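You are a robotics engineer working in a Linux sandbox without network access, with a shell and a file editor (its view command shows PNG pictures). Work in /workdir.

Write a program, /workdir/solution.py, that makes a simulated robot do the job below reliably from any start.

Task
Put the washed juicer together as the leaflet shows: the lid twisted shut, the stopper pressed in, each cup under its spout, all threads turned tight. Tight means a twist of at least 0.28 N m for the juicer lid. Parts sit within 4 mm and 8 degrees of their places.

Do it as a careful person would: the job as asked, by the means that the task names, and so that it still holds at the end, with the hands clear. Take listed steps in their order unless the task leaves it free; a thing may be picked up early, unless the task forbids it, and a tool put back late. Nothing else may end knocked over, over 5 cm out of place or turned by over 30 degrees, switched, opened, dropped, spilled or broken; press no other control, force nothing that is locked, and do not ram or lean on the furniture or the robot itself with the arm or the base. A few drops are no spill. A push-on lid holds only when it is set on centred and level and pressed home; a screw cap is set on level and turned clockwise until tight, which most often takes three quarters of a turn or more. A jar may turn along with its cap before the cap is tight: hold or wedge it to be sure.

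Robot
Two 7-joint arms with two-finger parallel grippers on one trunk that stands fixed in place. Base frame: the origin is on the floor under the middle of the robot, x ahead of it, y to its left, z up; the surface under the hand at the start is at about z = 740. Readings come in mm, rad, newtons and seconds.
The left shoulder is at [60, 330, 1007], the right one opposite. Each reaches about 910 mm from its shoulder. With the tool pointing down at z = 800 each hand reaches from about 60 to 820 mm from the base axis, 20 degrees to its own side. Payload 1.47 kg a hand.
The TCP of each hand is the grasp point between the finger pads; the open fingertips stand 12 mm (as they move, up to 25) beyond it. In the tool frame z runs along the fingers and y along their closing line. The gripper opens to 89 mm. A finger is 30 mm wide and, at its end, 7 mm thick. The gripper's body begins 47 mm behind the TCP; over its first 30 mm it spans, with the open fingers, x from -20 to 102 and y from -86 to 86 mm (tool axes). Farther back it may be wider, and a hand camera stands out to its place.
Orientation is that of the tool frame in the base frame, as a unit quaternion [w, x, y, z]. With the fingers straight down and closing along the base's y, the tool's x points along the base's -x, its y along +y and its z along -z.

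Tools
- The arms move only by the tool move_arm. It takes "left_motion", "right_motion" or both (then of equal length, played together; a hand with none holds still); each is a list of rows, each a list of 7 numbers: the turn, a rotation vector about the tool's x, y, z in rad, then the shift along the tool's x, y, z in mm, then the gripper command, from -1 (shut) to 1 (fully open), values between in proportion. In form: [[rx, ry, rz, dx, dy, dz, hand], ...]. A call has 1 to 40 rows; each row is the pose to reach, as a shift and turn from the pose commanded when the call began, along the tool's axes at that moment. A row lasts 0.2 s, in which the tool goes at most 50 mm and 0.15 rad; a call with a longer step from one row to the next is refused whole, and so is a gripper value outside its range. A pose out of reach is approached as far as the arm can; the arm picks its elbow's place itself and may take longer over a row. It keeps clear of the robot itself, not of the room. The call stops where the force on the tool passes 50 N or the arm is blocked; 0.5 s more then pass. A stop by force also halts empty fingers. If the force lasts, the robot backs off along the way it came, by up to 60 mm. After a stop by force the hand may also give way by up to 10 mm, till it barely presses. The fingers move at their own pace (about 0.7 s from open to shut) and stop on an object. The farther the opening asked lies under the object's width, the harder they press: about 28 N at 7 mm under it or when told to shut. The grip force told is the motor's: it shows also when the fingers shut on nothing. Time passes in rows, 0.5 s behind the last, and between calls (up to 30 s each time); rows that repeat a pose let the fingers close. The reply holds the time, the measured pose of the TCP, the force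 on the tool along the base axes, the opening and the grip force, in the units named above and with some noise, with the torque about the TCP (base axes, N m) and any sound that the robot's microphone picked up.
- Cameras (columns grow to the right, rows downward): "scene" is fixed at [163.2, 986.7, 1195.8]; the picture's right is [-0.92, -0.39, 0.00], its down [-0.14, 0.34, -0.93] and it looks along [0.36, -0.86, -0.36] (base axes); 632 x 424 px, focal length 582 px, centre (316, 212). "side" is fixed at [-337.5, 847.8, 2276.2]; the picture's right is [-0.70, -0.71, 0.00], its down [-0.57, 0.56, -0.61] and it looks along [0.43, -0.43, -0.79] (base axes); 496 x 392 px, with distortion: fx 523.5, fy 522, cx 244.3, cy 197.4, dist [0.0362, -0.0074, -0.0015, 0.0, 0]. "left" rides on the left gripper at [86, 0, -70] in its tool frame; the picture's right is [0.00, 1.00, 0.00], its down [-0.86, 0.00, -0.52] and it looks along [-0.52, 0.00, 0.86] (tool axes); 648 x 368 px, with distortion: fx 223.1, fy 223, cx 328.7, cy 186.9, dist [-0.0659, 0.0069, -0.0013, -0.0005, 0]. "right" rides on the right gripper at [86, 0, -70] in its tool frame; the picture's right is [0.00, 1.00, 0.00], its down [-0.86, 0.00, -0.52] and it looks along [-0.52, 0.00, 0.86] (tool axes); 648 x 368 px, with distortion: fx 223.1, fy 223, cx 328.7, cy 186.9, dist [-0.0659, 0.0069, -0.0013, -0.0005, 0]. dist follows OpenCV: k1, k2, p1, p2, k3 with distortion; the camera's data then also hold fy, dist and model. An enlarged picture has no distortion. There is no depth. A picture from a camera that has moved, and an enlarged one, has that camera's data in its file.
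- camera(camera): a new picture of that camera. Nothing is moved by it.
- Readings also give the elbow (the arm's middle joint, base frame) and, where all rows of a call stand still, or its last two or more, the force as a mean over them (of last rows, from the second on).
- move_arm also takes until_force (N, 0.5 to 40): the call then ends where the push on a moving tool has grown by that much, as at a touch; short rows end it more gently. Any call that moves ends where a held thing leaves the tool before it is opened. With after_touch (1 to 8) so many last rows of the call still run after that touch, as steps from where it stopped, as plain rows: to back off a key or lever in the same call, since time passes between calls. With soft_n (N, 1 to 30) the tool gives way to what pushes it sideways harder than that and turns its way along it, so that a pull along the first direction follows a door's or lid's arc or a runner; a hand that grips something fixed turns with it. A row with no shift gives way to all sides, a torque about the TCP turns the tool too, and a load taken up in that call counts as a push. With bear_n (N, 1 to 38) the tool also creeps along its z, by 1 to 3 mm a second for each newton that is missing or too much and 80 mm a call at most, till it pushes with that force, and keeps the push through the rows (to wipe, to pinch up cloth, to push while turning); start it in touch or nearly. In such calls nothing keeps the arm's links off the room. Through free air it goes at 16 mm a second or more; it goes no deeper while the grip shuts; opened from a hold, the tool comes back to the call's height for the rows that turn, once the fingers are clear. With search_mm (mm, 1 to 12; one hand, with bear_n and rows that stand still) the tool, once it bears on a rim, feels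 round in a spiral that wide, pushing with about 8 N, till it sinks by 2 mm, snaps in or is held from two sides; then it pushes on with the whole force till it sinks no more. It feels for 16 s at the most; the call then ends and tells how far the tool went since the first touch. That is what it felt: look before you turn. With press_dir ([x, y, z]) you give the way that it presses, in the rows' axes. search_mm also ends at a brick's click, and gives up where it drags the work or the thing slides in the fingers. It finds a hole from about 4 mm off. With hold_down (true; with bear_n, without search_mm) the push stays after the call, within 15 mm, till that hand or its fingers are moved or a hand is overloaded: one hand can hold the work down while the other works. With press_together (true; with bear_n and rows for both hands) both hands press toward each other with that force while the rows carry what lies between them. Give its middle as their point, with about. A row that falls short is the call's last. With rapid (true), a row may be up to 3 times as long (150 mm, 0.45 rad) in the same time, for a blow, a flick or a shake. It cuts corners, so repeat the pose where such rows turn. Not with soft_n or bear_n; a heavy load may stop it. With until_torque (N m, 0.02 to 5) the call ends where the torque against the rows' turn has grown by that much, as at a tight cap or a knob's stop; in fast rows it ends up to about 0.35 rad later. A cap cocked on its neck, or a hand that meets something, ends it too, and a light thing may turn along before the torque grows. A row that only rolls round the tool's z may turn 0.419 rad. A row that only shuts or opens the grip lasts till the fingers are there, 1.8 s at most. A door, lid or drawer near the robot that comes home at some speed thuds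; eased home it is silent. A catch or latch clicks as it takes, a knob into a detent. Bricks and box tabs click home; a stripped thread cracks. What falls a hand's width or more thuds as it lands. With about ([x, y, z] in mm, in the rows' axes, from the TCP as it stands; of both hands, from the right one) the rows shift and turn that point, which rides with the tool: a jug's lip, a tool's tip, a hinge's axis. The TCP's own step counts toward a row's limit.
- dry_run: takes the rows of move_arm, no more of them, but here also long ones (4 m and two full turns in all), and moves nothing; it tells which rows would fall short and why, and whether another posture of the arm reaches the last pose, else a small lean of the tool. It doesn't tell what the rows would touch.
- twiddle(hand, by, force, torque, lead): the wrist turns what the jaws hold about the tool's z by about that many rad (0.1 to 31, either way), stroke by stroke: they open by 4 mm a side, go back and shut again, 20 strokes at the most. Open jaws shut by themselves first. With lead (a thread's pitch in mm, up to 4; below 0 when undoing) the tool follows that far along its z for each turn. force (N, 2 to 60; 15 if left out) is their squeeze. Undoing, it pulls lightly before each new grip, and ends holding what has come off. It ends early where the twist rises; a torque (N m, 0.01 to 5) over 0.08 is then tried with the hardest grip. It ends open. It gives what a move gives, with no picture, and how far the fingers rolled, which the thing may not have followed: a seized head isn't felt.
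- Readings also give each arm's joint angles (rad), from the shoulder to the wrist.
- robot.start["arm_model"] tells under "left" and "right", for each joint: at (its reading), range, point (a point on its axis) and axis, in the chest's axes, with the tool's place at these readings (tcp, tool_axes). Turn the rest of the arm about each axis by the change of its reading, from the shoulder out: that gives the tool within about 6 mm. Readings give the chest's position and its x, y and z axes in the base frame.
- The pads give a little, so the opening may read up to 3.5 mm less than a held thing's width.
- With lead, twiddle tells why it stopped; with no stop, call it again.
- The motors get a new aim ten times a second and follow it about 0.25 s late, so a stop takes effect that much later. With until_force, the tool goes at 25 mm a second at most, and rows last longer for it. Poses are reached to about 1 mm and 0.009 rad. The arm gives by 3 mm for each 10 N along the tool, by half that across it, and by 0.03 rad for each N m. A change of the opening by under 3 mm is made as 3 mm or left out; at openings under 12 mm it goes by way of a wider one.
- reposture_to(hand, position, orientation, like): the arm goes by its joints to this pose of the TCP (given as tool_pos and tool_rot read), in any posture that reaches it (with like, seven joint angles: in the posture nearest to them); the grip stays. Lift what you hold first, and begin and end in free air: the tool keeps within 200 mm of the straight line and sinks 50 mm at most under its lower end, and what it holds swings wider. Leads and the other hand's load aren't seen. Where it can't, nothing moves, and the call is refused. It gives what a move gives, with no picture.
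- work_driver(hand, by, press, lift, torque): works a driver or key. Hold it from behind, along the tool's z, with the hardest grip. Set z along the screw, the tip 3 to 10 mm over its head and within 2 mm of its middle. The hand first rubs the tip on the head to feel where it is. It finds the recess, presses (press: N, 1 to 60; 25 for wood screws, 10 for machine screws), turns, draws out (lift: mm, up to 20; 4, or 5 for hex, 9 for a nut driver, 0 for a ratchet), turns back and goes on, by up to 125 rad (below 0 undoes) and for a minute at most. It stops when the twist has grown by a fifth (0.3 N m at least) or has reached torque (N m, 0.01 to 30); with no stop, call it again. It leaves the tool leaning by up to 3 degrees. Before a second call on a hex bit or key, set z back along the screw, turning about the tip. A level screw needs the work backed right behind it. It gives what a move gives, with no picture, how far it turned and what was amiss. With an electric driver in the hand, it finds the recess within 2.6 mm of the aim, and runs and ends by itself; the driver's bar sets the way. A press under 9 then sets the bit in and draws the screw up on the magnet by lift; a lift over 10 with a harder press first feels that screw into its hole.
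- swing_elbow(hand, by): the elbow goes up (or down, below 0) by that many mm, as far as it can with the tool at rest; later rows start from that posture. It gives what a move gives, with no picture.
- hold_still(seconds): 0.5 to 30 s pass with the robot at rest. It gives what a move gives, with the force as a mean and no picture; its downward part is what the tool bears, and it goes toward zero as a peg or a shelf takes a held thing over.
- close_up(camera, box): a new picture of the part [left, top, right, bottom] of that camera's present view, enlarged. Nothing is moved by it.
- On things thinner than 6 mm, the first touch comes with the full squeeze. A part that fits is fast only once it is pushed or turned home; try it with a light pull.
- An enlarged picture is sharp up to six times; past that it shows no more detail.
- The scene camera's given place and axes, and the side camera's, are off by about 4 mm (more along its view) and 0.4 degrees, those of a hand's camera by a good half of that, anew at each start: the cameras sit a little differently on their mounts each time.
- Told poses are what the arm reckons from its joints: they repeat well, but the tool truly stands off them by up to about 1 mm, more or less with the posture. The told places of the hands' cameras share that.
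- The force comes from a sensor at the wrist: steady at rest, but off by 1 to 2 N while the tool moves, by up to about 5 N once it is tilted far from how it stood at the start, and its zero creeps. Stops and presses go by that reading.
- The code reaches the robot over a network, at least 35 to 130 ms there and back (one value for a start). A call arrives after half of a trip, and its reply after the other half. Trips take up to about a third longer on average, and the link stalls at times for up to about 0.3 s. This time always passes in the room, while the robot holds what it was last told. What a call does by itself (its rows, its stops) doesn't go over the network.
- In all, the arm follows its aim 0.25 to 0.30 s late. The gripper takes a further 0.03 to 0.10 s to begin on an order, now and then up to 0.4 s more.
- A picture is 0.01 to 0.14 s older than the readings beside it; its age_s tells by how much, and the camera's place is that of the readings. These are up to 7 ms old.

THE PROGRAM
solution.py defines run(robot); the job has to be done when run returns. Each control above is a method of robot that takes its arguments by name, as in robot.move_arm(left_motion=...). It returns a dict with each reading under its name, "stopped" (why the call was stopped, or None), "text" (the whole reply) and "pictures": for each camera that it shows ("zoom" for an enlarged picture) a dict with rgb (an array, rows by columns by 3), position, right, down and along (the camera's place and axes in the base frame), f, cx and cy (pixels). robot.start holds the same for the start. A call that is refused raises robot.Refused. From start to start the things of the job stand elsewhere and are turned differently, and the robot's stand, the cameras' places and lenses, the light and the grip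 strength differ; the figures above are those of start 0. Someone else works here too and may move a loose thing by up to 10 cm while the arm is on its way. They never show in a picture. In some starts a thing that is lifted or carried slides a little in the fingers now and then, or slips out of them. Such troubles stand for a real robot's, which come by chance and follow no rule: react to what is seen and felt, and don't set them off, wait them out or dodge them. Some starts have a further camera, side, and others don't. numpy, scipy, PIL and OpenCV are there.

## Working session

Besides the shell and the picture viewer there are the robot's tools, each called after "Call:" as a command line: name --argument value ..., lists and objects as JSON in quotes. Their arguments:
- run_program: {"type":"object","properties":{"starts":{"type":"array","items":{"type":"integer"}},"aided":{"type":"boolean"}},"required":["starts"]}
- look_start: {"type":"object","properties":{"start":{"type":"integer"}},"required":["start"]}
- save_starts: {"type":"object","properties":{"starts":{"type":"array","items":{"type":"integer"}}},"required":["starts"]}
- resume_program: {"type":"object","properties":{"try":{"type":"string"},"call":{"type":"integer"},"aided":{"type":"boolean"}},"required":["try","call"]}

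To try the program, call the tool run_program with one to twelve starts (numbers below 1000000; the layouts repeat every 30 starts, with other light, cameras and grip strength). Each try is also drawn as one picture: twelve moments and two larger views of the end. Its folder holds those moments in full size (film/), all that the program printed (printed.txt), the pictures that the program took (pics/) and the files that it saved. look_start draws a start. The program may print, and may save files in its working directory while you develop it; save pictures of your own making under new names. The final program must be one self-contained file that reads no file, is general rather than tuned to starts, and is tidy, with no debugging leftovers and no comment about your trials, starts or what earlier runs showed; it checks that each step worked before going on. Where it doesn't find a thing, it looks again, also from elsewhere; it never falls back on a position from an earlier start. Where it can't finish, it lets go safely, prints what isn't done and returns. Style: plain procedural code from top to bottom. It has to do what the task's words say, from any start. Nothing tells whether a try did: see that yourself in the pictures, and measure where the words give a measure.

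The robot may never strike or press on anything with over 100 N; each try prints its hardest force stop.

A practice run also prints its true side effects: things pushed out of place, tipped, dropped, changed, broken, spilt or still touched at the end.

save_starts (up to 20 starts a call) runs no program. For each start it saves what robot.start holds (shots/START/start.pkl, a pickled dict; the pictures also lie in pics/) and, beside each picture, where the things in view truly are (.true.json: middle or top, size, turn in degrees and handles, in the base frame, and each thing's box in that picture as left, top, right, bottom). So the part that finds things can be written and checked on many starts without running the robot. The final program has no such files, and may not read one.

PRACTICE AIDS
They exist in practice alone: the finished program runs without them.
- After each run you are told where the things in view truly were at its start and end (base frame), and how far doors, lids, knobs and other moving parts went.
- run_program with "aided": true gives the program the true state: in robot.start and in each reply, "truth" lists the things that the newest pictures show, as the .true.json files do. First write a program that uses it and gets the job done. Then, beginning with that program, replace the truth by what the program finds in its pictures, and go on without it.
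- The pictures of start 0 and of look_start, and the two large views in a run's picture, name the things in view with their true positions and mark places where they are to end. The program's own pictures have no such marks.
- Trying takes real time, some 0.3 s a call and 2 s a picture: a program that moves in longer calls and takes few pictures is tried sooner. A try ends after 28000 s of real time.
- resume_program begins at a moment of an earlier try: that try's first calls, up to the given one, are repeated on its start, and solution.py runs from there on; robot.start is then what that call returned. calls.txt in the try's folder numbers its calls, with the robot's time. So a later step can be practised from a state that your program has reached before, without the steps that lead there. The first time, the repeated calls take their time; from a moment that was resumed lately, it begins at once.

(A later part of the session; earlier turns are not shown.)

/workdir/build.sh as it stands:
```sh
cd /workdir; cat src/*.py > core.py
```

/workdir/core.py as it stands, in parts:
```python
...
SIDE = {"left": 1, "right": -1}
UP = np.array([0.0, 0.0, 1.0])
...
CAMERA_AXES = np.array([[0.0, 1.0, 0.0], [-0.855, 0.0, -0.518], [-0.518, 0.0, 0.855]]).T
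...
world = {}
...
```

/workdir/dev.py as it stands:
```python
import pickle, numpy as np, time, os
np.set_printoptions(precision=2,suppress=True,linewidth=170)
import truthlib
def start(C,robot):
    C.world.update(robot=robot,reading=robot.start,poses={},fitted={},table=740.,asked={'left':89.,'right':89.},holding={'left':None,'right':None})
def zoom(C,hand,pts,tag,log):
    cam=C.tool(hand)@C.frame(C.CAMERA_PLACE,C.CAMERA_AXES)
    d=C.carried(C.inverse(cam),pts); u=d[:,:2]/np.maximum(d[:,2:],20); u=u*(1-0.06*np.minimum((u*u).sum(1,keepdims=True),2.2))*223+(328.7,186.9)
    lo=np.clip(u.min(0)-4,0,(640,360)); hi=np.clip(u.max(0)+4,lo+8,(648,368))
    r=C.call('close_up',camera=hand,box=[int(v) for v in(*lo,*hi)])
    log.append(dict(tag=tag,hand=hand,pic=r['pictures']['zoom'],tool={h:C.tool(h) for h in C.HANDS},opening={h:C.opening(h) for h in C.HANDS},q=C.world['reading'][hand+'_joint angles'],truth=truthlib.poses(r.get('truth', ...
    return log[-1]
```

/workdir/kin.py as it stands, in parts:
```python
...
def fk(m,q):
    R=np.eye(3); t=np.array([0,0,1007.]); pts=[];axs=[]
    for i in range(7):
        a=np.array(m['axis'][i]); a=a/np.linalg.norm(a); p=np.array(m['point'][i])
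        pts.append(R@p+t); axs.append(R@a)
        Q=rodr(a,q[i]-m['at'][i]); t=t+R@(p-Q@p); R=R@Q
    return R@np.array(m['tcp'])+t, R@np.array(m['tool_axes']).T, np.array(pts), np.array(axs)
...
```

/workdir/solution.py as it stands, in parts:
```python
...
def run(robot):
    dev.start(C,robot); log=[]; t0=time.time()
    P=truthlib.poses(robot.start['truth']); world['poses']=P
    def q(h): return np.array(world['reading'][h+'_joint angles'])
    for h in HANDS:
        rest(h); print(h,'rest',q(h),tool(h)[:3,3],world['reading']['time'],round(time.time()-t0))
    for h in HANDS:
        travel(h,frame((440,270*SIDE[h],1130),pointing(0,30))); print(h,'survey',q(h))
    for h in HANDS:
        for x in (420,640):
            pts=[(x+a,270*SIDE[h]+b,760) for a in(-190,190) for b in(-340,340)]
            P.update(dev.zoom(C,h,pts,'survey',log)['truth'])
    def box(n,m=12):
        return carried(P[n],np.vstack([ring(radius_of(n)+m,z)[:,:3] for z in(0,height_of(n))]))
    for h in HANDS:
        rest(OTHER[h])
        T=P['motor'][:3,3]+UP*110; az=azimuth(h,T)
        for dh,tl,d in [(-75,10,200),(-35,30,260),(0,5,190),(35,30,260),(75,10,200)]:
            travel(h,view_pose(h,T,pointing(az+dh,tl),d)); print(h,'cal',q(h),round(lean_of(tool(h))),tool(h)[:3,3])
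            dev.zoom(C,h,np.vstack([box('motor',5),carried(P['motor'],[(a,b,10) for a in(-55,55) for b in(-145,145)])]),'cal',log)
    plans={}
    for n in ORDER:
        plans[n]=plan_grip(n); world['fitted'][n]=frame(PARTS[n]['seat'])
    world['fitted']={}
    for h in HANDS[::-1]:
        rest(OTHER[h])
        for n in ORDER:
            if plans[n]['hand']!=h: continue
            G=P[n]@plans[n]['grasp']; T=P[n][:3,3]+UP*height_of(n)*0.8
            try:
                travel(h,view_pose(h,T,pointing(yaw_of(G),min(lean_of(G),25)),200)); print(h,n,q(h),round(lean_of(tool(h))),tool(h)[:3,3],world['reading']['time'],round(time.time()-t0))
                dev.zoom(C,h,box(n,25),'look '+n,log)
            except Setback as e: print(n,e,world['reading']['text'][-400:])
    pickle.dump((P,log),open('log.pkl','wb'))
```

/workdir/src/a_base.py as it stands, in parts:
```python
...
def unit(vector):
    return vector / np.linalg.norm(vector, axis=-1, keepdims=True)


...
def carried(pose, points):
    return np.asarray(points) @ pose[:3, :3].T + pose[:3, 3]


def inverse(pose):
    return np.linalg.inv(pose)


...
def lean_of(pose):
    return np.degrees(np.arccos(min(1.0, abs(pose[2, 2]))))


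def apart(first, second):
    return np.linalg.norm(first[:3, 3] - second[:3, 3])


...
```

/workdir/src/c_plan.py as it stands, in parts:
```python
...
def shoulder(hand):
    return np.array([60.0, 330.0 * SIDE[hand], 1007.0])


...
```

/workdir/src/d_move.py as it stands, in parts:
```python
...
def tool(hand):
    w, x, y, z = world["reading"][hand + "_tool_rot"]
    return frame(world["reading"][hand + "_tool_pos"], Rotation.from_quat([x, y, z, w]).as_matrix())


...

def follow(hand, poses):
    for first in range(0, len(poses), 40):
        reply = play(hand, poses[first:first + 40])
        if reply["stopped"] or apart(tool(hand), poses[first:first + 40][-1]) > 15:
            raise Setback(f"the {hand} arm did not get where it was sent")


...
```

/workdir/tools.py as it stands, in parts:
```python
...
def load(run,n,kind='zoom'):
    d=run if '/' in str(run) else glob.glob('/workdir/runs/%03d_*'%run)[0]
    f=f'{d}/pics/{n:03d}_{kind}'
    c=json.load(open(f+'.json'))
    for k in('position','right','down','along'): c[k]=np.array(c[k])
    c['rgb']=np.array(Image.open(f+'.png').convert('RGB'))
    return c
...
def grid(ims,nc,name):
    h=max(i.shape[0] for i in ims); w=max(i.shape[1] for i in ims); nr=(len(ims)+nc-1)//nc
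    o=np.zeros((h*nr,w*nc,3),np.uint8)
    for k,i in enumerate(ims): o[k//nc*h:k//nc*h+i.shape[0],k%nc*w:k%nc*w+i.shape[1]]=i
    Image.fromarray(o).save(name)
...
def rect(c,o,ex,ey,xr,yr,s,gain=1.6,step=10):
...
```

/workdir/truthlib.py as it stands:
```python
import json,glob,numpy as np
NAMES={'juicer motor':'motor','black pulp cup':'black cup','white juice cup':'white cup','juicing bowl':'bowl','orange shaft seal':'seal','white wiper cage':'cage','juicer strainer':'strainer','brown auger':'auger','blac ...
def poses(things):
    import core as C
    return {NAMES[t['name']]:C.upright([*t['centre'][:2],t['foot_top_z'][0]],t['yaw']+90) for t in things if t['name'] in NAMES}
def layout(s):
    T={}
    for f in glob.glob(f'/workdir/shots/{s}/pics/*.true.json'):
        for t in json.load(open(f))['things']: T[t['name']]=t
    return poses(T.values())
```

```bash
cd /workdir && python3 - <<'E'
import re,pickle,numpy as np
from kin import *
np.set_printoptions(precision=2,suppress=True,linewidth=150)
M=pickle.load(open('shots/0/start.pkl','rb'))['arm_model']
for run in('013_start18','013_start9'):
  for l in open(f'runs/{run}/printed.txt'):
    m=re.match(r'(left|right) ([a-z ]+)\[([^\]]+)\]',l)
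    if not m: continue
    q=np.array(m[3].split(),float); x,X,pts,axs=fk(M[m[1]],q)
    S,E,W=pts[0],pts[3],pts[4]; n=(W-S)/np.linalg.norm(W-S); e=E-S-n*((E-S)@n); u=np.array([0,0,1])-n*n[2]; u/=np.linalg.norm(u)
    print(m[1],m[2].ljust(11),q,'elbow',E.round(),'wrist',W.round(),'r %.0f swivel %.0f'%(np.linalg.norm(e),np.degrees(np.arctan2(e@np.cross(n,u),e@u))))
E
head -30 runs/013_start18/calls.txt | cut -c1-200
```

```text
left rest        [-0.21 -0.88 -0.01  2.25 -0.    1.77 -0.22] elbow [-128.  290. 1234.] wrist [ 184.  360. 1378.] r 256 swivel -1
right rest        [-0.21 -0.88 -0.01  2.25  0.    1.77 -0.22] elbow [-128. -290. 1234.] wrist [ 184. -360. 1378.] r 256 swivel 1
left survey      [-0.17 -0.74  0.27  2.37  0.17  0.98  0.02] elbow [ -96.  289. 1257.] wrist [ 252.  269. 1307.] r 266 swivel 19
right survey      [-0.17 -0.74  0.27  2.38  0.16  0.97  0.02] elbow [ -96. -289. 1257.] wrist [ 252. -270. 1304.] r 267 swivel -19
left cal         [ 0.2   0.58  0.23  1.31  0.04  1.22 -1.35] elbow [ 257.  278. 1224.] wrist [ 579.  140. 1195.] r 142 swivel -8
left cal         [ 0.08  0.19  0.23  1.85  0.46  0.75 -1.02] elbow [ 164.  310. 1285.] wrist [ 488.  203. 1201.] r 213 swivel -3
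left cal         [ 0.39  0.55  0.05  1.38 -0.04  1.13  0.02] elbow [ 242.  252. 1229.] wrist [ 557.  105. 1182.] r 152 swivel -2
left cal         [ 0.65  0.19 -0.12  1.85 -0.47  0.76  1.03] elbow [ 149.  271. 1285.] wrist [ 443.   99. 1200.] r 213 swivel 1
left cal         [ 0.58  0.57 -0.14  1.32 -0.1   1.21  1.39] elbow [ 233.  226. 1226.] wrist [ 547.   72. 1193.] r 143 swivel 5
right cal         [ 0.34  0.84  0.61  0.99 -0.64  1.35  1.6 ] elbow [ 283. -219. 1171.] wrist [ 539.   20. 1190.] r 94 swivel 26
right cal         [ 0.17  0.51  0.73  1.51 -0.87  0.98  1.18] elbow [ 229. -265. 1244.] wrist [ 454.    1. 1207.] r 170 swivel 20
right cal         [ 0.14  0.89  0.87  1.09 -0.69  1.25  0.3 ] elbow [ 301. -255. 1165.] wrist [ 555.  -13. 1174.] r 109 swivel 38
right cal         [-0.39  0.82  1.26  1.52 -0.61  0.89 -0.36] elbow [ 287. -369. 1195.] wrist [ 539. -125. 1184.] r 171 swivel 47
right cal         [ 0.03  1.02  1.11  1.   -0.74  1.37 -1.05] elbow [ 320. -275. 1141.] wrist [ 584.  -46. 1178.] r 95 swivel 53
right white cup   [-1.74  0.24  1.75  2.2  -0.28  1.    0.17] elbow [ 101. -398. 1294.] wrist [ 429. -364. 1173.] r 251 swivel 15
right seal        [-0.39  0.56  0.85  1.86 -0.72  0.91  1.34] elbow [ 246. -364. 1237.] wrist [ 516. -190. 1094.] r 214 swivel 24
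right stopper     [-0.73  0.61  1.07  1.9  -0.68  0.94  0.38] elbow [ 231. -421. 1233.] wrist [ 522. -270. 1106.] r 219 swivel 31
right cage        [-0.48  0.91  1.05  1.38 -0.76  1.13 -0.19] elbow [ 300. -404. 1166.] wrist [ 615. -253. 1127.] r 151 swivel 44
right strainer    [-0.68  0.76  0.94  1.5  -0.7   1.05  0.39] elbow [ 261. -438. 1198.] wrist [ 598. -361. 1135.] r 168 swivel 35
right hopper      [-1.38  0.27  1.71  2.43 -0.58  0.56  0.51] elbow [ 125. -390. 1291.] wrist [ 381. -245. 1101.] r 271 swivel 16
right pusher      [-1.8  -0.34  1.87  2.15 -0.12  0.71  1.24] elbow [ 134. -232. 1278.] wrist [ 452. -254. 1130.] r 246 swivel -19
left black cup   [ 0.65 -0.03 -0.54  2.19 -0.02  0.98  0.12] elbow [ 105.  330. 1301.] wrist [ 430.  292. 1174.] r 250 swivel -1
left bowl        [ 0.23  0.78 -0.47  1.19  0.35  1.25 -0.5 ] elbow [ 298.  299. 1182.] wrist [ 643.  352. 1143.] r 124 swivel 19
left gate        [ 0.76  0.98  0.04  0.95  0.34  0.92 -0.96] elbow [ 256.  141. 1127.] wrist [ 502. -106. 1079.] r 88 swivel -2
left auger       [ 0.53  0.24 -0.52  1.96  0.17  0.89 -0.34] elbow [ 171.  295. 1281.] wrist [ 498.  303. 1153.] r 226 swivel 7
left lid         [ 0.44  0.01 -0.67  2.16  0.    0.89  0.04] elbow [ 114.  341. 1300.] wrist [ 432.  416. 1171.] r 247 swivel 0
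left rest        [-0.21 -0.88 -0.01  2.25 -0.    1.77 -0.22] elbow [-128.  290. 1234.] wrist [ 184.  360. 1378.] r 256 swivel -1
right rest        [-0.22 -0.88  0.    2.25  0.    1.77 -0.22] elbow [-128. -288. 1234.] wrist [ 185. -358. 1378.] r 256 swivel -0
left survey      [-0.17 -0.74  0.27  2.37  0.16  0.97  0.03] elbow [ -96.  289. 1257.] wrist [ 252.  269. 1307.] r 266 swivel 19
right survey      [-0.18 -0.74  0.27  2.37  0.17  0.97  0.01] elbow [ -95. -288. 1257.] wrist [ 252. -271. 1307.] r 266 swivel -19
left cal         [ 0.3   0.34  0.23  1.67  0.1   1.1  -1.4 ] elbow [ 196.  275. 1266.] wrist [ 492.  101. 1194.] r 191 swivel -5
left cal         [ 0.22 -0.01  0.21  2.08  0.53  0.74 -1.08] elbow [ 105.  309. 1301.] wrist [ 412.  168. 1205.] r 239 swivel 0
left cal         [ 0.4   0.33  0.19  1.72 -0.07  1.01  0.04] elbow [ 188.  265. 1268.] wrist [ 470.   74. 1180.] r 197 swivel -4
left cal         [ 0.53 -0.01  0.17  2.09 -0.53  0.74  1.09] elbow [  98.  298. 1301.] wrist [ 355.   81. 1201.] r 240 swivel 0
left cal         [ 0.51  0.34  0.14  1.66 -0.24  1.12  1.49] elbow [ 184.  252. 1266.] wrist [ 458.   43. 1195.] r 190 swivel -3
right cal         [ 0.04  0.58  0.86  1.5  -0.63  1.29  1.7 ] elbow [ 247. -283. 1233.] wrist [ 476.  -19. 1198.] r 168 swivel 26
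right cal         [-0.28  0.14  1.08  1.98 -0.68  0.81  1.17] elbow [ 136. -304. 1294.] wrist [ 366.  -53. 1206.] r 228 swivel 8
right cal         [-0.16  0.64  1.04  1.57 -0.6   1.18  0.37] elbow [ 261. -317. 1226.] wrist [ 491.  -55. 1185.] r 178 swivel 33
right cal         [-0.87  0.71  1.6   2.   -0.59  0.76 -0.32] elbow [ 222. -441. 1230.] wrist [ 450. -178. 1182.] r 230 swivel 45
right cal         [-0.31  0.87  1.32  1.51 -0.7   1.31 -0.92] elbow [ 297. -352. 1186.] wrist [ 519.  -81. 1185.] r 170 swivel 51
right white cup   [-2.2   0.71  2.12  2.47 -0.65  1.18  0.59] elbow [  -4. -494. 1247.] wrist [ 333. -428. 1174.] r 274 swivel 40
right seal        [-0.81  0.42  1.14  2.15 -0.5   0.87  0.62] elbow [ 191. -398. 1266.] wrist [ 459. -247. 1098.] r 246 swivel 22
right stopper     [-1.13  0.37  1.33  2.22 -0.47  0.89  0.22] elbow [ 156. -415. 1276.] wrist [ 445. -299. 1113.] r 253 swivel 21
right cage        [-0.65  0.69  1.07  1.67 -0.65  1.18  0.07] elbow [ 252. -418. 1217.] wrist [ 561. -269. 1144.] r 191 swivel 35
right strainer    [-0.87  0.6   0.98  1.69 -0.54  1.15  0.26] elbow [ 216. -447. 1232.] wrist [ 554. -398. 1152.] r 193 swivel 29
right hopper      [-1.97  0.59  2.14  2.69 -0.61  0.72  0.15] elbow [  47. -476. 1266.] wrist [ 314. -316. 1104.] r 289 swivel 30
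right pusher      [-1.94  0.6   1.83  2.33 -0.61  0.93 -0.26] elbow [  52. -492. 1256.] wrist [ 383. -443. 1152.] r 263 swivel 36
left black cup   [ 0.58 -0.34 -0.28  2.49 -0.11  0.98  0.12] elbow [  26.  370. 1300.] wrist [ 334.  257. 1174.] r 276 swivel -6
left bowl        [ 0.38  0.38 -0.41  1.78  0.18  1.01 -0.37] elbow [ 210.  293. 1261.] wrist [ 542.  311. 1146.] r 205 swivel 9
left gate        [ 0.86  0.84  0.13  1.23  0.24  0.74 -0.79] elbow [ 220.  134. 1164.] wrist [ 410. -146. 1070.] r 130 swivel -6
left auger       [ 0.51  0.01 -0.33  2.21 -0.01  0.93 -0.07] elbow [ 114.  319. 1300.] wrist [ 429.  262. 1154.] r 252 swivel 0
left lid         [ 0.38 -0.3  -0.52  2.42 -0.17  0.99  0.24] elbow [  30.  370. 1300.] wrist [ 358.  391. 1177.] r 271 swivel -10
1 8.7 s move_arm
2 11.2 s move_arm
3 15.2 s reposture_to
4 23.9 s move_arm
5 26.4 s move_arm
6 30.2 s reposture_to
7 32.1 s move_arm
8 34.0 s move_arm
9 34.1 s close_up
10 34.3 s close_up
11 34.4 s close_up
12 34.6 s close_up
13 36.5 s move_arm
14 40.6 s move_arm
15 40.8 s close_up
16 43.2 s move_arm
17 43.4 s close_up
18 45.9 s move_arm
19 46.0 s close_up
20 48.3 s move_arm
21 48.4 s close_up
22 50.7 s move_arm
23 50.9 s close_up
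24 54.5 s move_arm
25 58.4 s move_arm
26 58.5 s close_up
27 61.0 s move_arm
28 61.2 s close_up
29 63.5 s move_arm
30 63.6 s close_up
```

View /workdir/runs/013_start8/film.png

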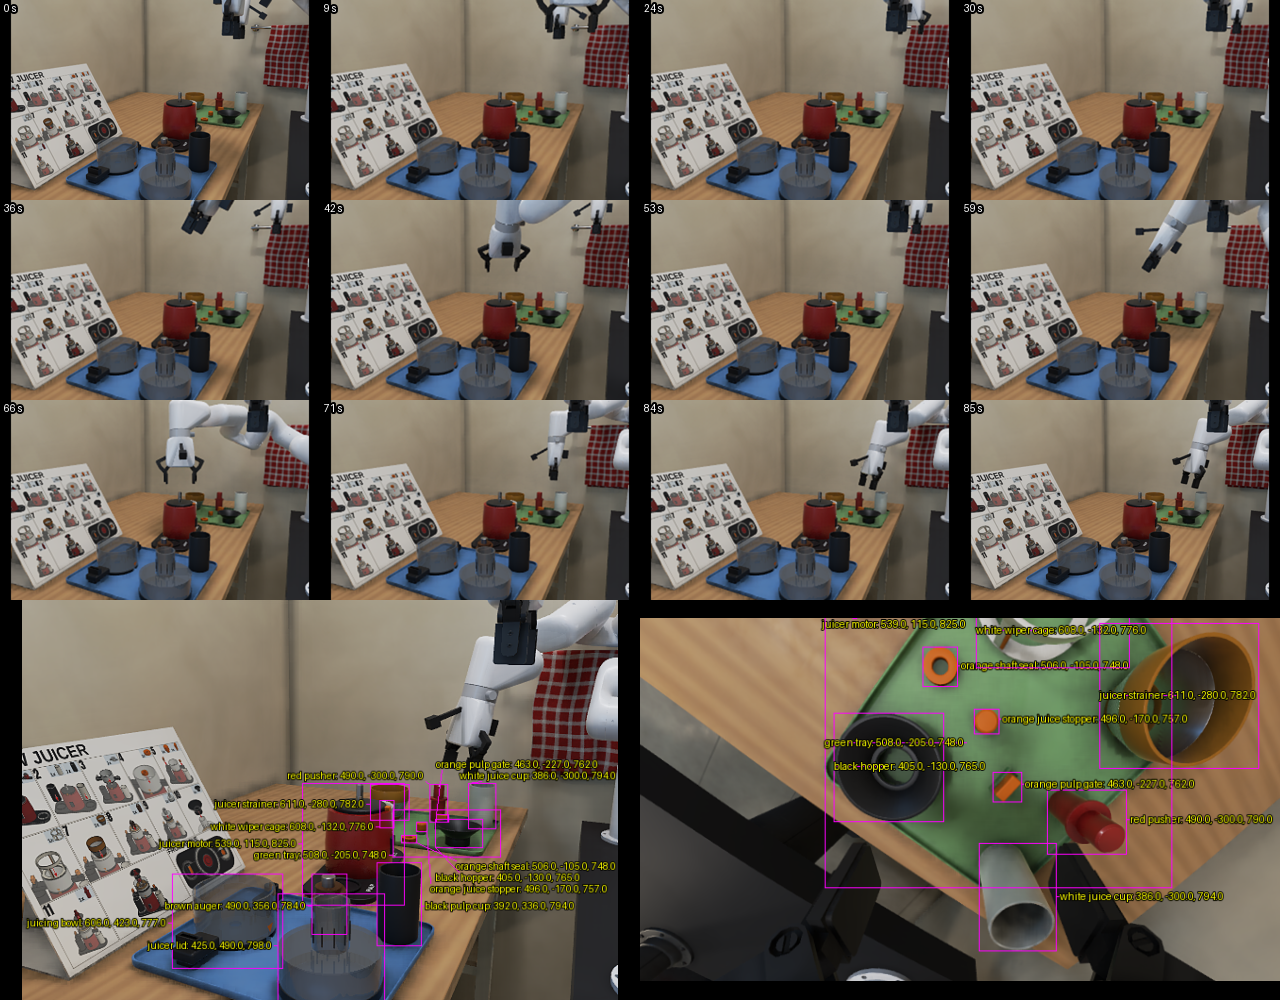

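```bash
cd /workdir && ls -ld --time-style=full-iso runs/013*/printed.txt | cut -c30-; python3 - <<'E'
s=open('src/d_move.py').read()
s=s.replace('''def follow(hand, poses):
    for first in range(0, len(poses), 40):
''','''def raise_elbow(hand):
    """Bring the elbow back up if it has sagged to one side."""
    pose = tool(hand)
    across = unit(np.cross(UP, pose[:3, 3] - 247 * pose[:3, 2] - shoulder(hand))) * SIDE[hand]
    outward = across @ (world["reading"][hand + "_elbow"] - shoulder(hand))
    if not -110 < outward < 55:
        call("swing_elbow", hand=hand, by=300)


def follow(hand, poses):
    if apart(tool(hand), poses[-1]) > 100:
        raise_elbow(hand)
    for first in range(0, len(poses), 40):
''')
open('src/d_move.py','w').write(s)
s=open('dev.py').read()
s+='''
def trace(C):
    f=C.call
    def call(control,**k):
        r=f(control,**k)
        if 'right_elbow' in r:
            for h in C.HANDS:
                e=r[h+'_elbow']
                if abs(e[1])>415 or control=='swing_elbow' and k['hand']==h: print('   elbow',control,h,e,r['time'])
        return r
    C.call=call
'''
open('dev.py','w').write(s)
s=open('solution.py').read()
s=s.replace("dev.start(C,robot);","dev.start(C,robot); dev.trace(C);")
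s=s.replace("; print(h,'cal',q(h),round(lean_of(tool(h))),tool(h)[:3,3])","").replace("; print(h,n,q(h),round(lean_of(tool(h))),tool(h)[:3,3],world['reading']['time'],round(time.time()-t0))","; print(n,q(h),end='|')").replace("; print(h,'survey',q(h))","").replace("; print(h,'rest',q(h),tool(h)[:3,3],world['reading']['time'],round(time.time()-t0))","")
open('solution.py','w').write(s)
E
sh build.sh; python3 - <<'E'
import pickle,numpy as np,tools,core as C
P,log=pickle.load(open('/workdir/runs/013_start18/log.pkl','rb'))
tools.grid([l['pic']['rgb'] for l in log[:14]],3,'/workdir/m.png')
for l in log:
    p=l['pic'];T=l['tool'][l['hand']];B=np.c_[p['right'],p['down'],p['along']]
    from scipy.spatial.transform import Rotation as R
    print(l['tag'],l['hand'],C.carried(C.inverse(T),p['position']),R.from_matrix(C.CAMERA_AXES.T@T[:3,:3].T@B).as_rotvec()*1000,p['f'])
E
```

```text
 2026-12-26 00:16:32.837466827 +0000 runs/013_start18/printed.txt
 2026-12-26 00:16:29.297466986 +0000 runs/013_start28/printed.txt
 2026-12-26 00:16:40.777466471 +0000 runs/013_start8/printed.txt
 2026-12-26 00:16:36.349466669 +0000 runs/013_start9/printed.txt
survey left [ 85.51  -0.51 -70.24] [ 1.3  -0.8   0.95] 432.7
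survey left [ 85.51  -0.51 -70.24] [ 1.3  -0.7   0.85] 425.0
survey right [ 85.9   -0.86 -69.63] [ 6.31 -0.73 -1.01] 429.9
survey right [ 85.82  -0.76 -69.68] [ 6.41 -0.83 -0.96] 423.4
cal left [ 85.4    0.73 -70.65] [ 0.73 -2.1   0.26] 283.1
cal left [ 85.3    0.57 -70.78] [ 1.43 -2.08  1.02] 412.3
cal left [ 84.69   0.22 -69.27] [-0.47 -3.89  1.2 ] 301.1
cal left [ 85.48   0.15 -70.83] [ 2.02 -1.42  1.82] 524.3
cal left [ 85.77  -0.85 -70.2 ] [1.69 1.05 0.7 ] 297.5
cal right [ 84.84  -0.44 -68.5 ] [ 2.48 -2.95 -0.79] 297.5
cal right [ 86.25   0.42 -69.8 ] [ 1.91 -0.27  3.21] 524.3
cal right [ 85.7    0.32 -68.69] [0.55 0.59 1.92] 310.3
cal right [ 84.81   1.21 -70.23] [2.38 1.91 1.3 ] 412.3
cal right [ 85.17   0.42 -70.76] [ 1.59  1.5  -0.23] 284.1
look white cup right [ 86.4   1.9 -69.7] [ 2.04 -1.42  2.73] 549.0
look seal right [ 86.79   0.29 -69.94] [ 2.5  -1.98  1.13] 859.0
look stopper right [ 86.1    0.48 -70.14] [ 2.42 -0.55  1.15] 917.3
look cage right [ 86.26   0.8  -70.46] [4.11 1.45 3.53] 440.0
look strainer right [ 86.3    0.19 -69.95] [2.23 0.42 0.81] 472.2
look hopper right [ 86.36   0.72 -70.28] [ 1.81 -1.02  0.97] 475.6
look pusher right [ 85.83  -0.11 -69.89] [ 0.6  -0.24  1.16] 673.0
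look black cup left [ 84.8   -0.24 -69.  ] [ 1.73 -0.71  1.17] 556.4
look bowl left [ 84.81  -0.65 -69.96] [1.7  0.55 0.57] 257.6
look gate left [ 85.34   0.67 -70.59] [ 1.02 -0.67 -0.1 ] 867.6
look auger left [ 84.93  -0.21 -70.39] [ 1.29 -2.16 -1.7 ] 626.2
look lid left [ 85.33  -0.46 -71.23] [ 3.37 -0.51  0.17] 398.4
```

View /workdir/m.png

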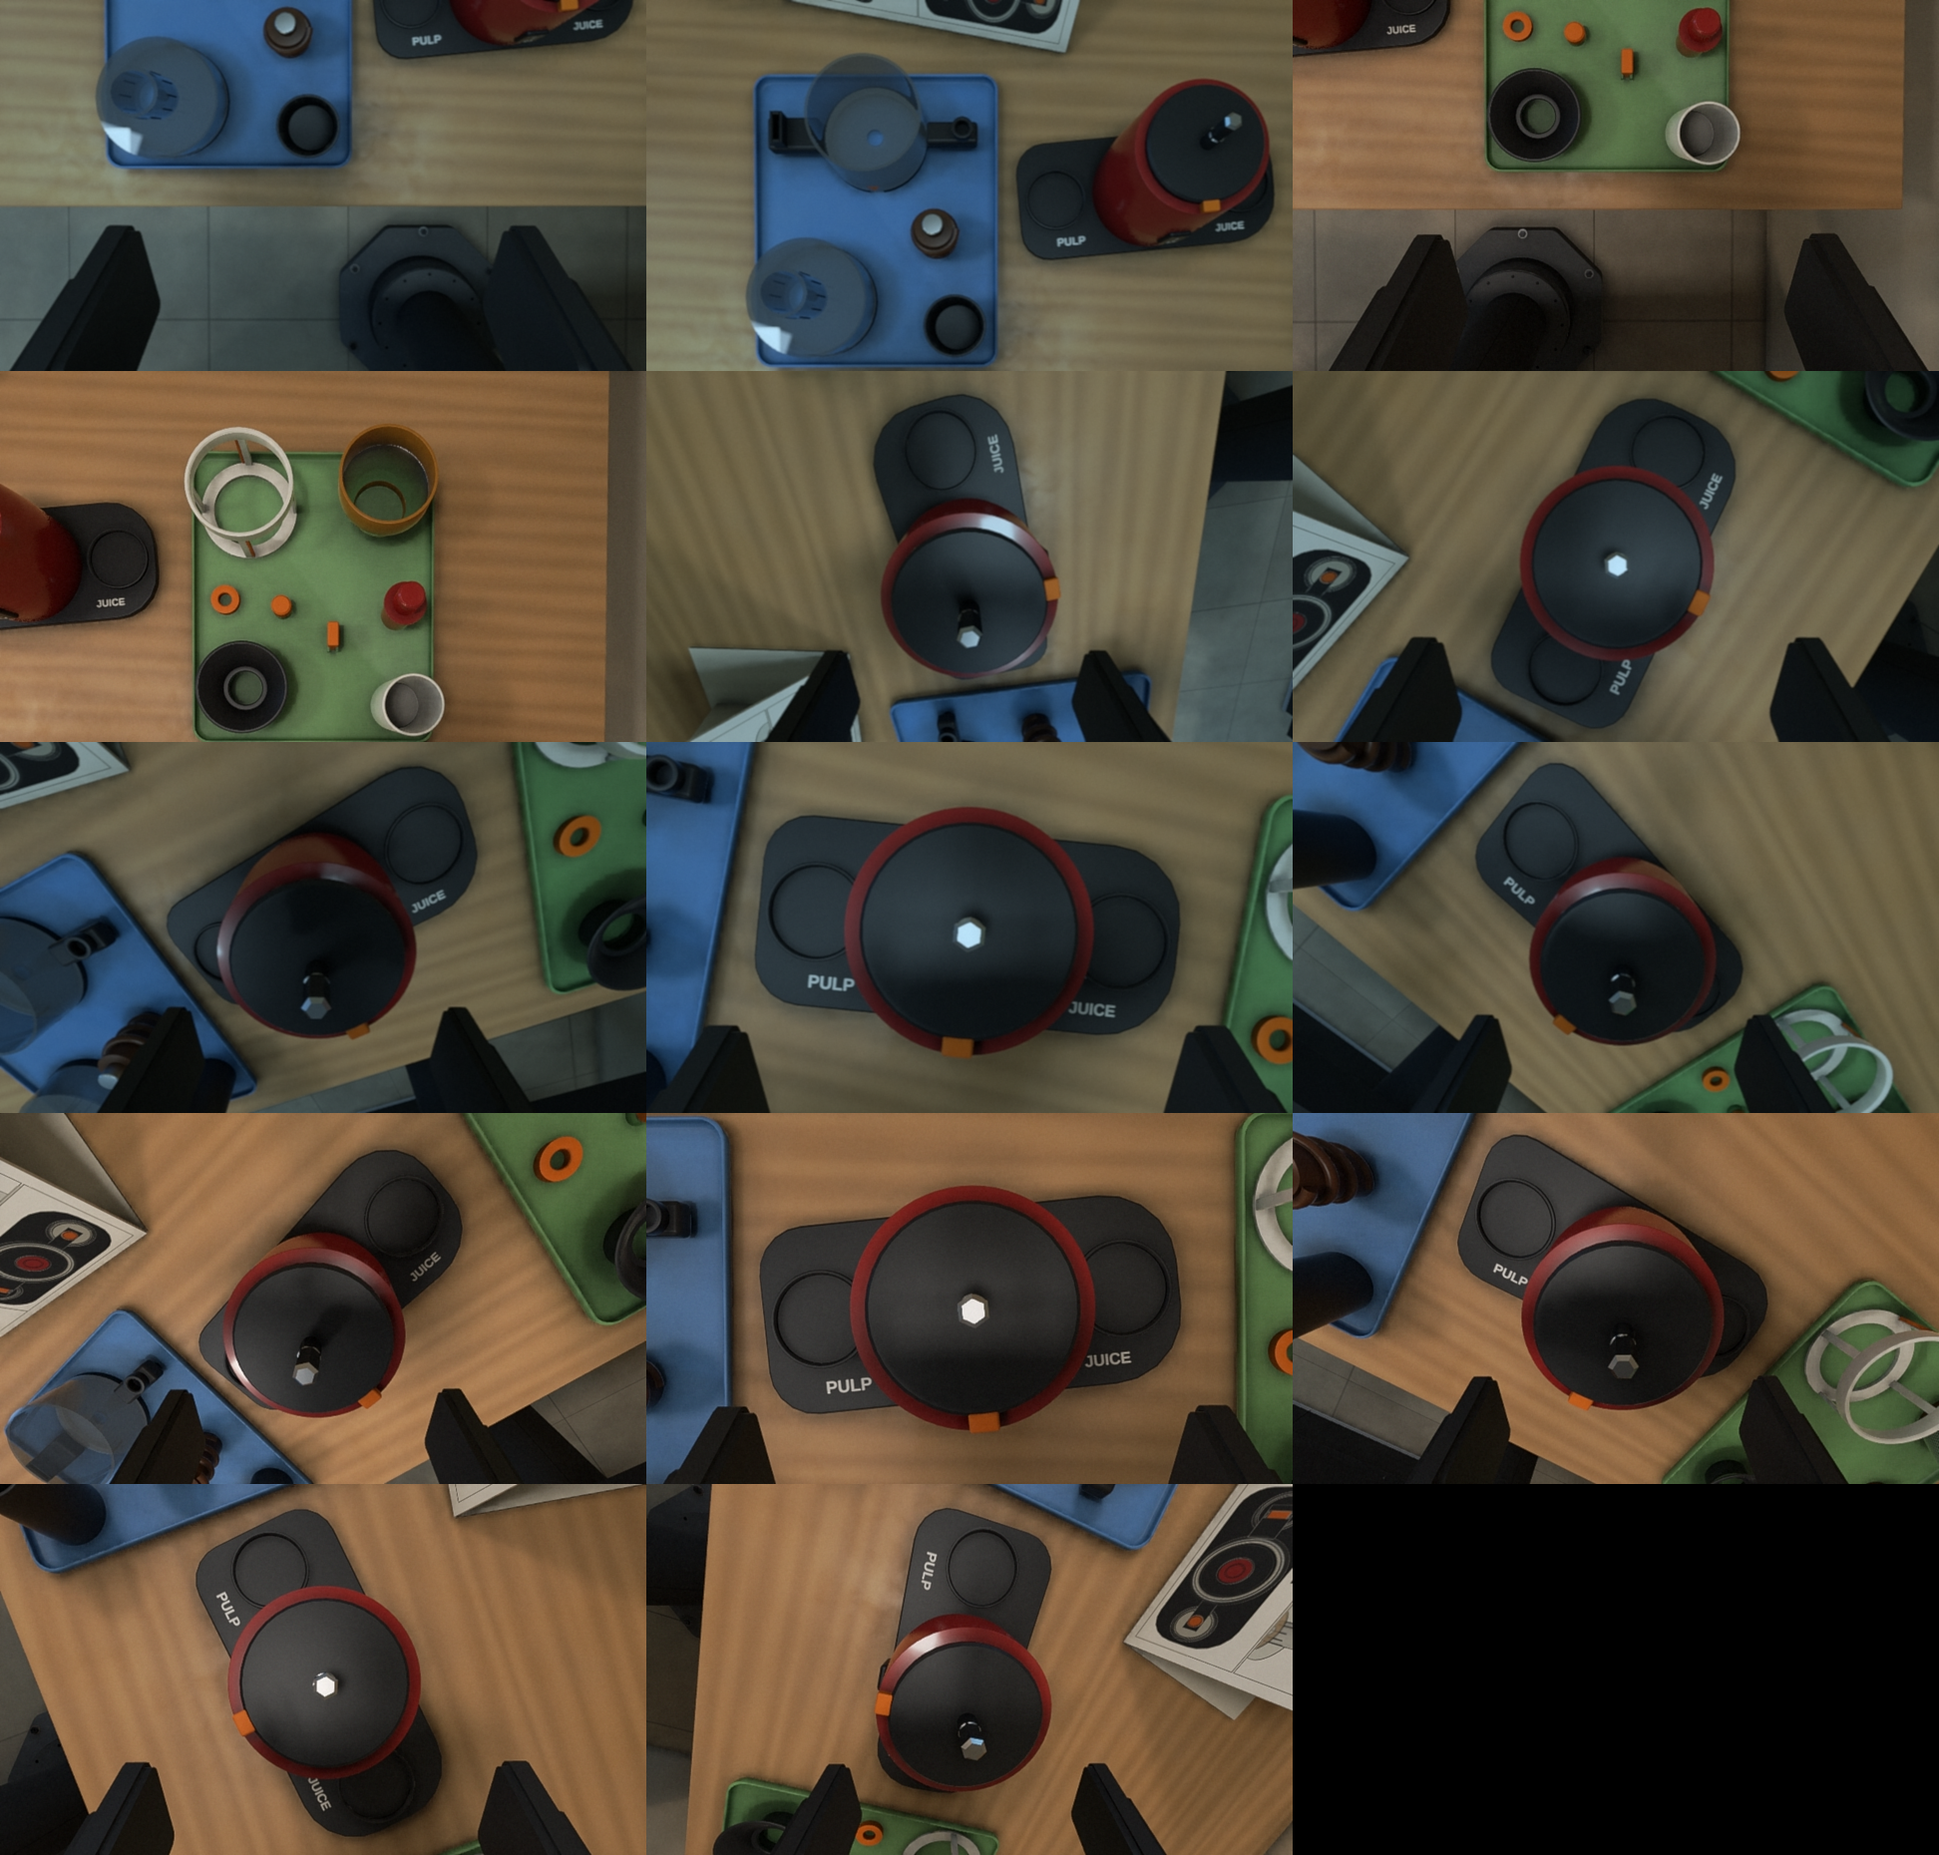

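Call:
run_program --starts '[8,28,22,27]' --aided true

```text
start 8: the program ran to its end; ended at 115 s after 67 calls; force stops 0; side effects: none; picture: runs/014_start8/film.png
truly, at the start (base frame, mm): juicer motor middle [539.0, 115.0, 825.0], turned -85.0 degrees; black pulp cup middle [392.0, 336.0, 794.0], turned -91.0 degrees; white juice cup middle [386.0, -300.0, 794.0], turned -90.0 degrees; juicing bowl middle [606.0, 423.0, 777.0], turned -91.0 degrees; orange shaft seal middle [506.0, -105.0, 748.0], turned -90.0 degrees; white wiper cage middle [608.0, -132.0, 776.0], turned -90.0 degrees; juicer strainer middle [611.0, -280.0, 782.0], turned -90.0 degrees; brown auger middle [490.0, 356.0, 784.0], turned -91.0 degrees; black hopper middle [405.0, -130.0, 765.0], turned -90.0 degrees; red pusher middle [490.0, -300.0, 790.0], turned -90.0 degrees; orange pulp gate middle [463.0, -227.0, 762.0], turned -90.0 degrees; juicer lid middle [425.0, 490.0, 798.0], turned -91.0 degrees; orange juice stopper middle [496.0, -170.0, 757.0], turned -90.0 degrees; green tray middle [508.0, -205.0, 748.0], turned -90.0 degrees
truly, at the end (base frame, mm): juicer motor middle [539.0, 115.0, 825.0], turned -85.0 degrees; black pulp cup middle [392.0, 336.0, 794.0], turned -91.0 degrees; white juice cup middle [386.0, -300.0, 794.0], turned -90.0 degrees; juicing bowl middle [606.0, 423.0, 777.0], turned -91.0 degrees; orange shaft seal middle [506.0, -105.0, 748.0], turned -90.0 degrees; white wiper cage middle [608.0, -132.0, 776.0], turned -90.0 degrees; juicer strainer middle [611.0, -280.0, 782.0], turned -90.0 degrees; brown auger middle [490.0, 356.0, 784.0], turned -91.0 degrees; black hopper middle [405.0, -130.0, 765.0], turned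 -90.0 degrees; red pusher middle [490.0, -300.0, 790.0], turned -90.0 degrees; orange pulp gate middle [463.0, -227.0, 762.0], turned -90.0 degrees; juicer lid middle [425.0, 490.0, 798.0], turned -91.0 degrees; orange juice stopper middle [496.0, -170.0, 757.0], turned -90.0 degrees; blue tray middle [514.0, 425.0, 746.0], turned -91.0 degrees; tea towel middle [100.0, -575.0, 999.0], its own corners [[316.0, -569.0, 847.0], [-103.0, -563.0, 833.0], [-112.0, -582.0, 852.0], [295.0, -591.0, 835.0]], 6% lying open; juicer leaflet middle [823.0, 409.0, 873.0], turned -87.0 degrees
   elbow swing_elbow left [5.0, 379.0, 1295.8] 1.3
   elbow swing_elbow right [66.1, -476.1, 1266.9] 1.3
   elbow move_arm right [66.1, -476.1, 1266.9] 9.9
   elbow move_arm right [66.1, -476.1, 1266.9] 12.3
   elbow reposture_to right [66.1, -476.1, 1266.9] 15.9
   elbow swing_elbow right [17.0, -403.0, 1292.0] 17.3
   elbow swing_elbow right [260.0, -227.0, 1202.0] 74.0
white cup [-0.14 -0.39  0.21  2.54  0.09  0.98  0.01]|seal [ 0.06  0.31  0.41  2.02 -0.17  0.84  0.57]|stopper [-0.07  0.18  0.43  2.15 -0.1   0.83  0.16]|cage [-0.03  0.54  0.49  1.58 -0.28  1.1  -0.51]|strainer [-0.14  0.4   0.26  1.71 -0.11  1.05  0.17]|hopper [ 0.02 -0.25  0.52  2.6   0.2   0.6  -0.15]|pusher [ 0.   -0.18 -0.09  2.44  0.44  0.78 -1.44]|   elbow swing_elbow left [-131.0, 294.1, 1232.9] 95.6
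black cup [-0.14 -0.36  0.12  2.52  0.05  0.98 -0.06]|bowl [-0.2   0.39  0.05  1.73 -0.03  1.02 -0.41]|gate [ 0.79  0.8   0.32  1.2  -0.42  1.1   1.18]|auger [-0.07 -0.01  0.03  2.22  0.    0.93 -0.33]|lid [-0.27 -0.14 -0.14  2.3  -0.02  0.98  0.12]|

start 28: the program ran to its end; ended at 117 s after 65 calls; force stops 0; side effects: none; picture: runs/014_start28/film.png
truly, at the start (base frame, mm): juicer motor middle [641.0, 169.0, 825.0], turned -84.0 degrees; black pulp cup middle [488.0, 383.0, 794.0], turned -90.0 degrees; white juice cup middle [486.0, -250.0, 794.0], turned -90.0 degrees; juicing bowl middle [700.0, 475.0, 777.0], turned -90.0 degrees; orange shaft seal middle [606.0, -55.0, 748.0], turned -90.0 degrees; white wiper cage middle [708.0, -82.0, 776.0], turned -90.0 degrees; juicer strainer middle [711.0, -230.0, 782.0], turned -90.0 degrees; brown auger middle [586.0, 405.0, 784.0], turned -90.0 degrees; black hopper middle [505.0, -80.0, 765.0], turned -90.0 degrees; red pusher middle [590.0, -250.0, 790.0], turned -90.0 degrees; orange pulp gate middle [563.0, -177.0, 762.0], turned -90.0 degrees; juicer lid middle [518.0, 538.0, 798.0], turned -90.0 degrees; orange juice stopper middle [596.0, -120.0, 757.0], turned -90.0 degrees; green tray middle [608.0, -155.0, 748.0], turned -90.0 degrees
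truly, at the end (base frame, mm): juicer motor middle [641.0, 169.0, 825.0], turned -84.0 degrees; black pulp cup middle [488.0, 383.0, 794.0], turned -90.0 degrees; white juice cup middle [486.0, -250.0, 794.0], turned -90.0 degrees; juicing bowl middle [700.0, 475.0, 777.0], turned -90.0 degrees; orange shaft seal middle [606.0, -55.0, 748.0], turned -90.0 degrees; white wiper cage middle [708.0, -82.0, 776.0], turned -90.0 degrees; juicer strainer middle [711.0, -230.0, 782.0], turned -90.0 degrees; brown auger middle [586.0, 405.0, 784.0], turned -90.0 degrees; black hopper middle [505.0, -80.0, 765.0], turned -90.0 degrees; red pusher middle [590.0, -250.0, 790.0], turned -90.0 degrees; orange pulp gate middle [563.0, -177.0, 762.0], turned -90.0 degrees; juicer lid middle [518.0, 538.0, 798.0], turned -90.0 degrees; orange juice stopper middle [596.0, -120.0, 757.0], turned -90.0 degrees; green tray middle [608.0, -155.0, 748.0], turned -90.0 degrees; tea towel middle [200.0, -525.0, 999.0], its own corners [[416.0, -519.0, 847.0], [-3.0, -513.0, 833.0], [-12.0, -532.0, 852.0], [395.0, -541.0, 835.0]], 6% lying open
   elbow swing_elbow left [-25.1, 386.0, 1287.0] 1.5
   elbow swing_elbow right [271.9, -204.0, 1174.1] 70.4
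white cup [ 0.02 -0.14  0.1   2.35  0.22  0.83 -1.07]|stopper [ 0.29  0.38  0.12  1.89 -0.22  0.76  0.82]|cage [-0.11  0.66  0.52  1.51 -0.09  0.78 -0.72]|strainer [-0.4   0.47  0.53  1.81  0.1   0.59 -0.81]|hopper [-0.03  0.08  0.54  2.32 -0.07  0.49  0.04]|   elbow swing_elbow left [-132.0, 388.0, 1227.1] 89.0
black cup [ 0.33 -0.02 -0.44  2.19 -0.01  0.97 -0.11]|bowl [-0.02  0.83 -0.34  1.06  0.26  1.29 -0.59]|seal [ 0.71  0.91 -0.18  1.02  0.16  1.22  0.01]|gate [ 1.08  0.83 -0.36  1.21  0.08  0.97  0.81]|auger [ 0.39  0.36 -0.6   1.82  0.24  1.03 -0.3 ]|lid [ 0.3   0.27 -0.81  1.9   0.22  1.06 -0.06]|pusher [ 0.92  0.77 -0.12  1.23  0.09  0.71  0.01]|

start 22: the program ran to its end; ended at 119 s after 67 calls; force stops 0; side effects: none; picture: runs/014_start22/film.png
truly, at the start (base frame, mm): juicer motor middle [492.0, 162.0, 825.0], turned -86.0 degrees; black pulp cup middle [338.0, 383.0, 794.0], turned -90.0 degrees; white juice cup middle [336.0, -250.0, 794.0], turned -90.0 degrees; juicing bowl middle [550.0, 475.0, 777.0], turned -90.0 degrees; orange shaft seal middle [456.0, -55.0, 748.0], turned -90.0 degrees; white wiper cage middle [558.0, -82.0, 776.0], turned -90.0 degrees; juicer strainer middle [561.0, -230.0, 782.0], turned -90.0 degrees; brown auger middle [436.0, 405.0, 784.0], turned -90.0 degrees; black hopper middle [355.0, -80.0, 765.0], turned -90.0 degrees; red pusher middle [440.0, -250.0, 790.0], turned -90.0 degrees; orange pulp gate middle [413.0, -177.0, 762.0], turned -90.0 degrees; juicer lid middle [368.0, 538.0, 798.0], turned -90.0 degrees; orange juice stopper middle [446.0, -120.0, 757.0], turned -90.0 degrees; green tray middle [458.0, -155.0, 748.0], turned -90.0 degrees
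truly, at the end (base frame, mm): juicer motor middle [492.0, 162.0, 825.0], turned -86.0 degrees; black pulp cup middle [338.0, 383.0, 794.0], turned -90.0 degrees; white juice cup middle [336.0, -250.0, 794.0], turned -90.0 degrees; juicing bowl middle [550.0, 475.0, 777.0], turned -90.0 degrees; orange shaft seal middle [456.0, -55.0, 748.0], turned -90.0 degrees; white wiper cage middle [558.0, -82.0, 776.0], turned -90.0 degrees; juicer strainer middle [561.0, -230.0, 782.0], turned -90.0 degrees; brown auger middle [436.0, 405.0, 784.0], turned -90.0 degrees; black hopper middle [355.0, -80.0, 765.0], turned -90.0 degrees; red pusher middle [440.0, -250.0, 790.0], turned -90.0 degrees; orange pulp gate middle [413.0, -177.0, 762.0], turned -90.0 degrees; juicer lid middle [368.0, 538.0, 798.0], turned -90.0 degrees; orange juice stopper middle [446.0, -120.0, 757.0], turned -90.0 degrees; green tray middle [458.0, -155.0, 748.0], turned -90.0 degrees; tea towel middle [50.0, -525.0, 999.0], its own corners [[266.0, -519.0, 847.0], [-153.0, -513.0, 833.0], [-162.0, -532.0, 852.0], [245.0, -541.0, 835.0]], 6% lying open
   elbow swing_elbow left [4.0, 403.1, 1289.8] 1.2
   elbow swing_elbow right [77.1, -392.8, 1298.1] 17.0
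   elbow swing_elbow right [236.0, -196.0, 1205.9] 71.7
white cup [ 0.15 -0.59  0.32  2.68 -0.09  1.07  1.77]|seal [ 0.3   0.24  0.29  2.1  -0.09  0.81  0.65]|stopper [ 0.19  0.1   0.31  2.25 -0.04  0.8   0.01]|cage [ 0.23  0.43  0.28  1.7  -0.13  1.03  0.02]|strainer [ 0.07  0.25  0.13  1.91 -0.04  0.98  0.22]|hopper [ 0.36 -0.27  0.4   2.63  0.03  0.6   0.2 ]|   elbow move_arm left [-81.0, 431.9, 1249.2] 95.7
black cup [ 0.44 -0.75 -0.69  2.68 -0.3   1.13 -1.53]|   elbow swing_elbow left [-66.1, 348.0, 1276.0] 97.1
bowl [-0.08  0.27 -0.22  1.91  0.07  0.97 -0.33]|gate [ 0.75  0.54  0.31  1.62 -0.38  0.94  1.24]|auger [ 0.05 -0.15 -0.23  2.38 -0.04  0.91 -0.15]|lid [-0.18 -0.25 -0.39  2.39 -0.1   0.98  0.02]|pusher [ 0.73  0.74  0.4   1.22 -0.29  1.07  0.08]|

start 27: the program crashed; ended at 19 s after 5 calls; force stops 0; side effects: none; picture: runs/014_start27/film.png
truly, at the start (base frame, mm): juicer motor middle [656.0, 5.0, 825.0], turned -93.0 degrees; black pulp cup middle [488.0, 233.0, 794.0], turned -90.0 degrees; white juice cup middle [486.0, -400.0, 794.0], turned -90.0 degrees; juicing bowl middle [700.0, 325.0, 777.0], turned -90.0 degrees; orange shaft seal middle [606.0, -205.0, 748.0], turned -90.0 degrees; white wiper cage middle [708.0, -232.0, 776.0], turned -90.0 degrees; juicer strainer middle [711.0, -380.0, 782.0], turned -90.0 degrees; brown auger middle [586.0, 255.0, 784.0], turned -90.0 degrees; black hopper middle [505.0, -230.0, 765.0], turned -90.0 degrees; red pusher middle [590.0, -400.0, 790.0], turned -90.0 degrees; orange pulp gate middle [563.0, -327.0, 762.0], turned -90.0 degrees; juicer lid middle [518.0, 388.0, 798.0], turned -90.0 degrees; orange juice stopper middle [596.0, -270.0, 757.0], turned -90.0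 degrees; green tray middle [608.0, -305.0, 748.0], turned -90.0 degrees; tea towel middle [200.0, -675.0, 999.0], its own corners [[416.0, -669.0, 847.0], [-3.0, -663.0, 833.0], [-12.0, -682.0, 852.0], [395.0, -691.0, 835.0]], 6% lying open
truly, at the end (base frame, mm): juicer motor middle [656.0, 5.0, 825.0], turned -93.0 degrees; black pulp cup middle [488.0, 233.0, 794.0], turned -90.0 degrees; white juice cup middle [486.0, -400.0, 794.0], turned -90.0 degrees; juicing bowl middle [700.0, 325.0, 777.0], turned -90.0 degrees; orange shaft seal middle [606.0, -205.0, 748.0], turned -90.0 degrees; white wiper cage middle [708.0, -232.0, 776.0], turned -90.0 degrees; juicer strainer middle [711.0, -380.0, 782.0], turned -90.0 degrees; brown auger middle [586.0, 255.0, 784.0], turned -90.0 degrees; black hopper middle [505.0, -230.0, 765.0], turned -90.0 degrees; red pusher middle [590.0, -400.0, 790.0], turned -90.0 degrees; orange pulp gate middle [563.0, -327.0, 762.0], turned -90.0 degrees; juicer lid middle [518.0, 388.0, 798.0], turned -90.0 degrees; orange juice stopper middle [596.0, -270.0, 757.0], turned -90.0 degrees; green tray middle [608.0, -305.0, 748.0], turned -90.0 degrees; tea towel middle [200.0, -675.0, 999.0], its own corners [[416.0, -669.0, 847.0], [-3.0, -663.0, 833.0], [-12.0, -682.0, 852.0], [395.0, -691.0, 835.0]], 6% lying open
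   elbow swing_elbow right [4.9, -261.0, 1290.9] 16.2
Traceback (most recent call last):
  File "solution.py", line 9, in run
    rest(h)
    ~~~~^^^
  File "/workdir/core.py", line 436, in rest
    travel(hand, frame(goal[:3, 3], (tool(hand) if facing_back else goal)[:3, :3]))
    ~~~~~~^^^^^^^^^^^^^^^^^^^^^^^^^^^^^^^^^^^^^^^^^^^^^^^^^^^^^^^^^^^^^^^^^^^^^^^^^
  File "/workdir/core.py", line 422, in travel
    follow(hand, [within_reach(hand, pose) for pose in poses])
    ~~~~~~^^^^^^^^^^^^^^^^^^^^^^^^^^^^^^^^^^^^^^^^^^^^^^^^^^^^
  File "/workdir/core.py", line 393, in follow
    raise Setback(f"the {hand} arm did not get where it was sent")
core.Setback: the right arm did not get where it was sent
```

```bash
cd /workdir && cat > vt.py <<'E'
import pickle,glob,numpy as np,cv2,tools,core as C
from PIL import Image
np.set_printoptions(precision=2,suppress=True,linewidth=190)
def logs(pat='runs/01[34]_*'):
    return {f.split('/')[-2]:pickle.load(open(f,'rb')) for f in sorted(glob.glob('/workdir/'+pat+'/log.pkl'))}
E
python3 - <<'E'
from vt import *
L=logs(); P,log=L['014_start8']
ims=[]
for l in [l for l in log if l['tag']=='cal'][6:9:2]:
    M=P['motor']; 
    ims.append(tools.rect(l['pic'],M[:3,3]+[0,0,10],-M[:3,1],M[:3,0],(-155,155),(-75,75),5))
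tools.grid(ims,1,'m.png')
E
```

```text
(no output)
```

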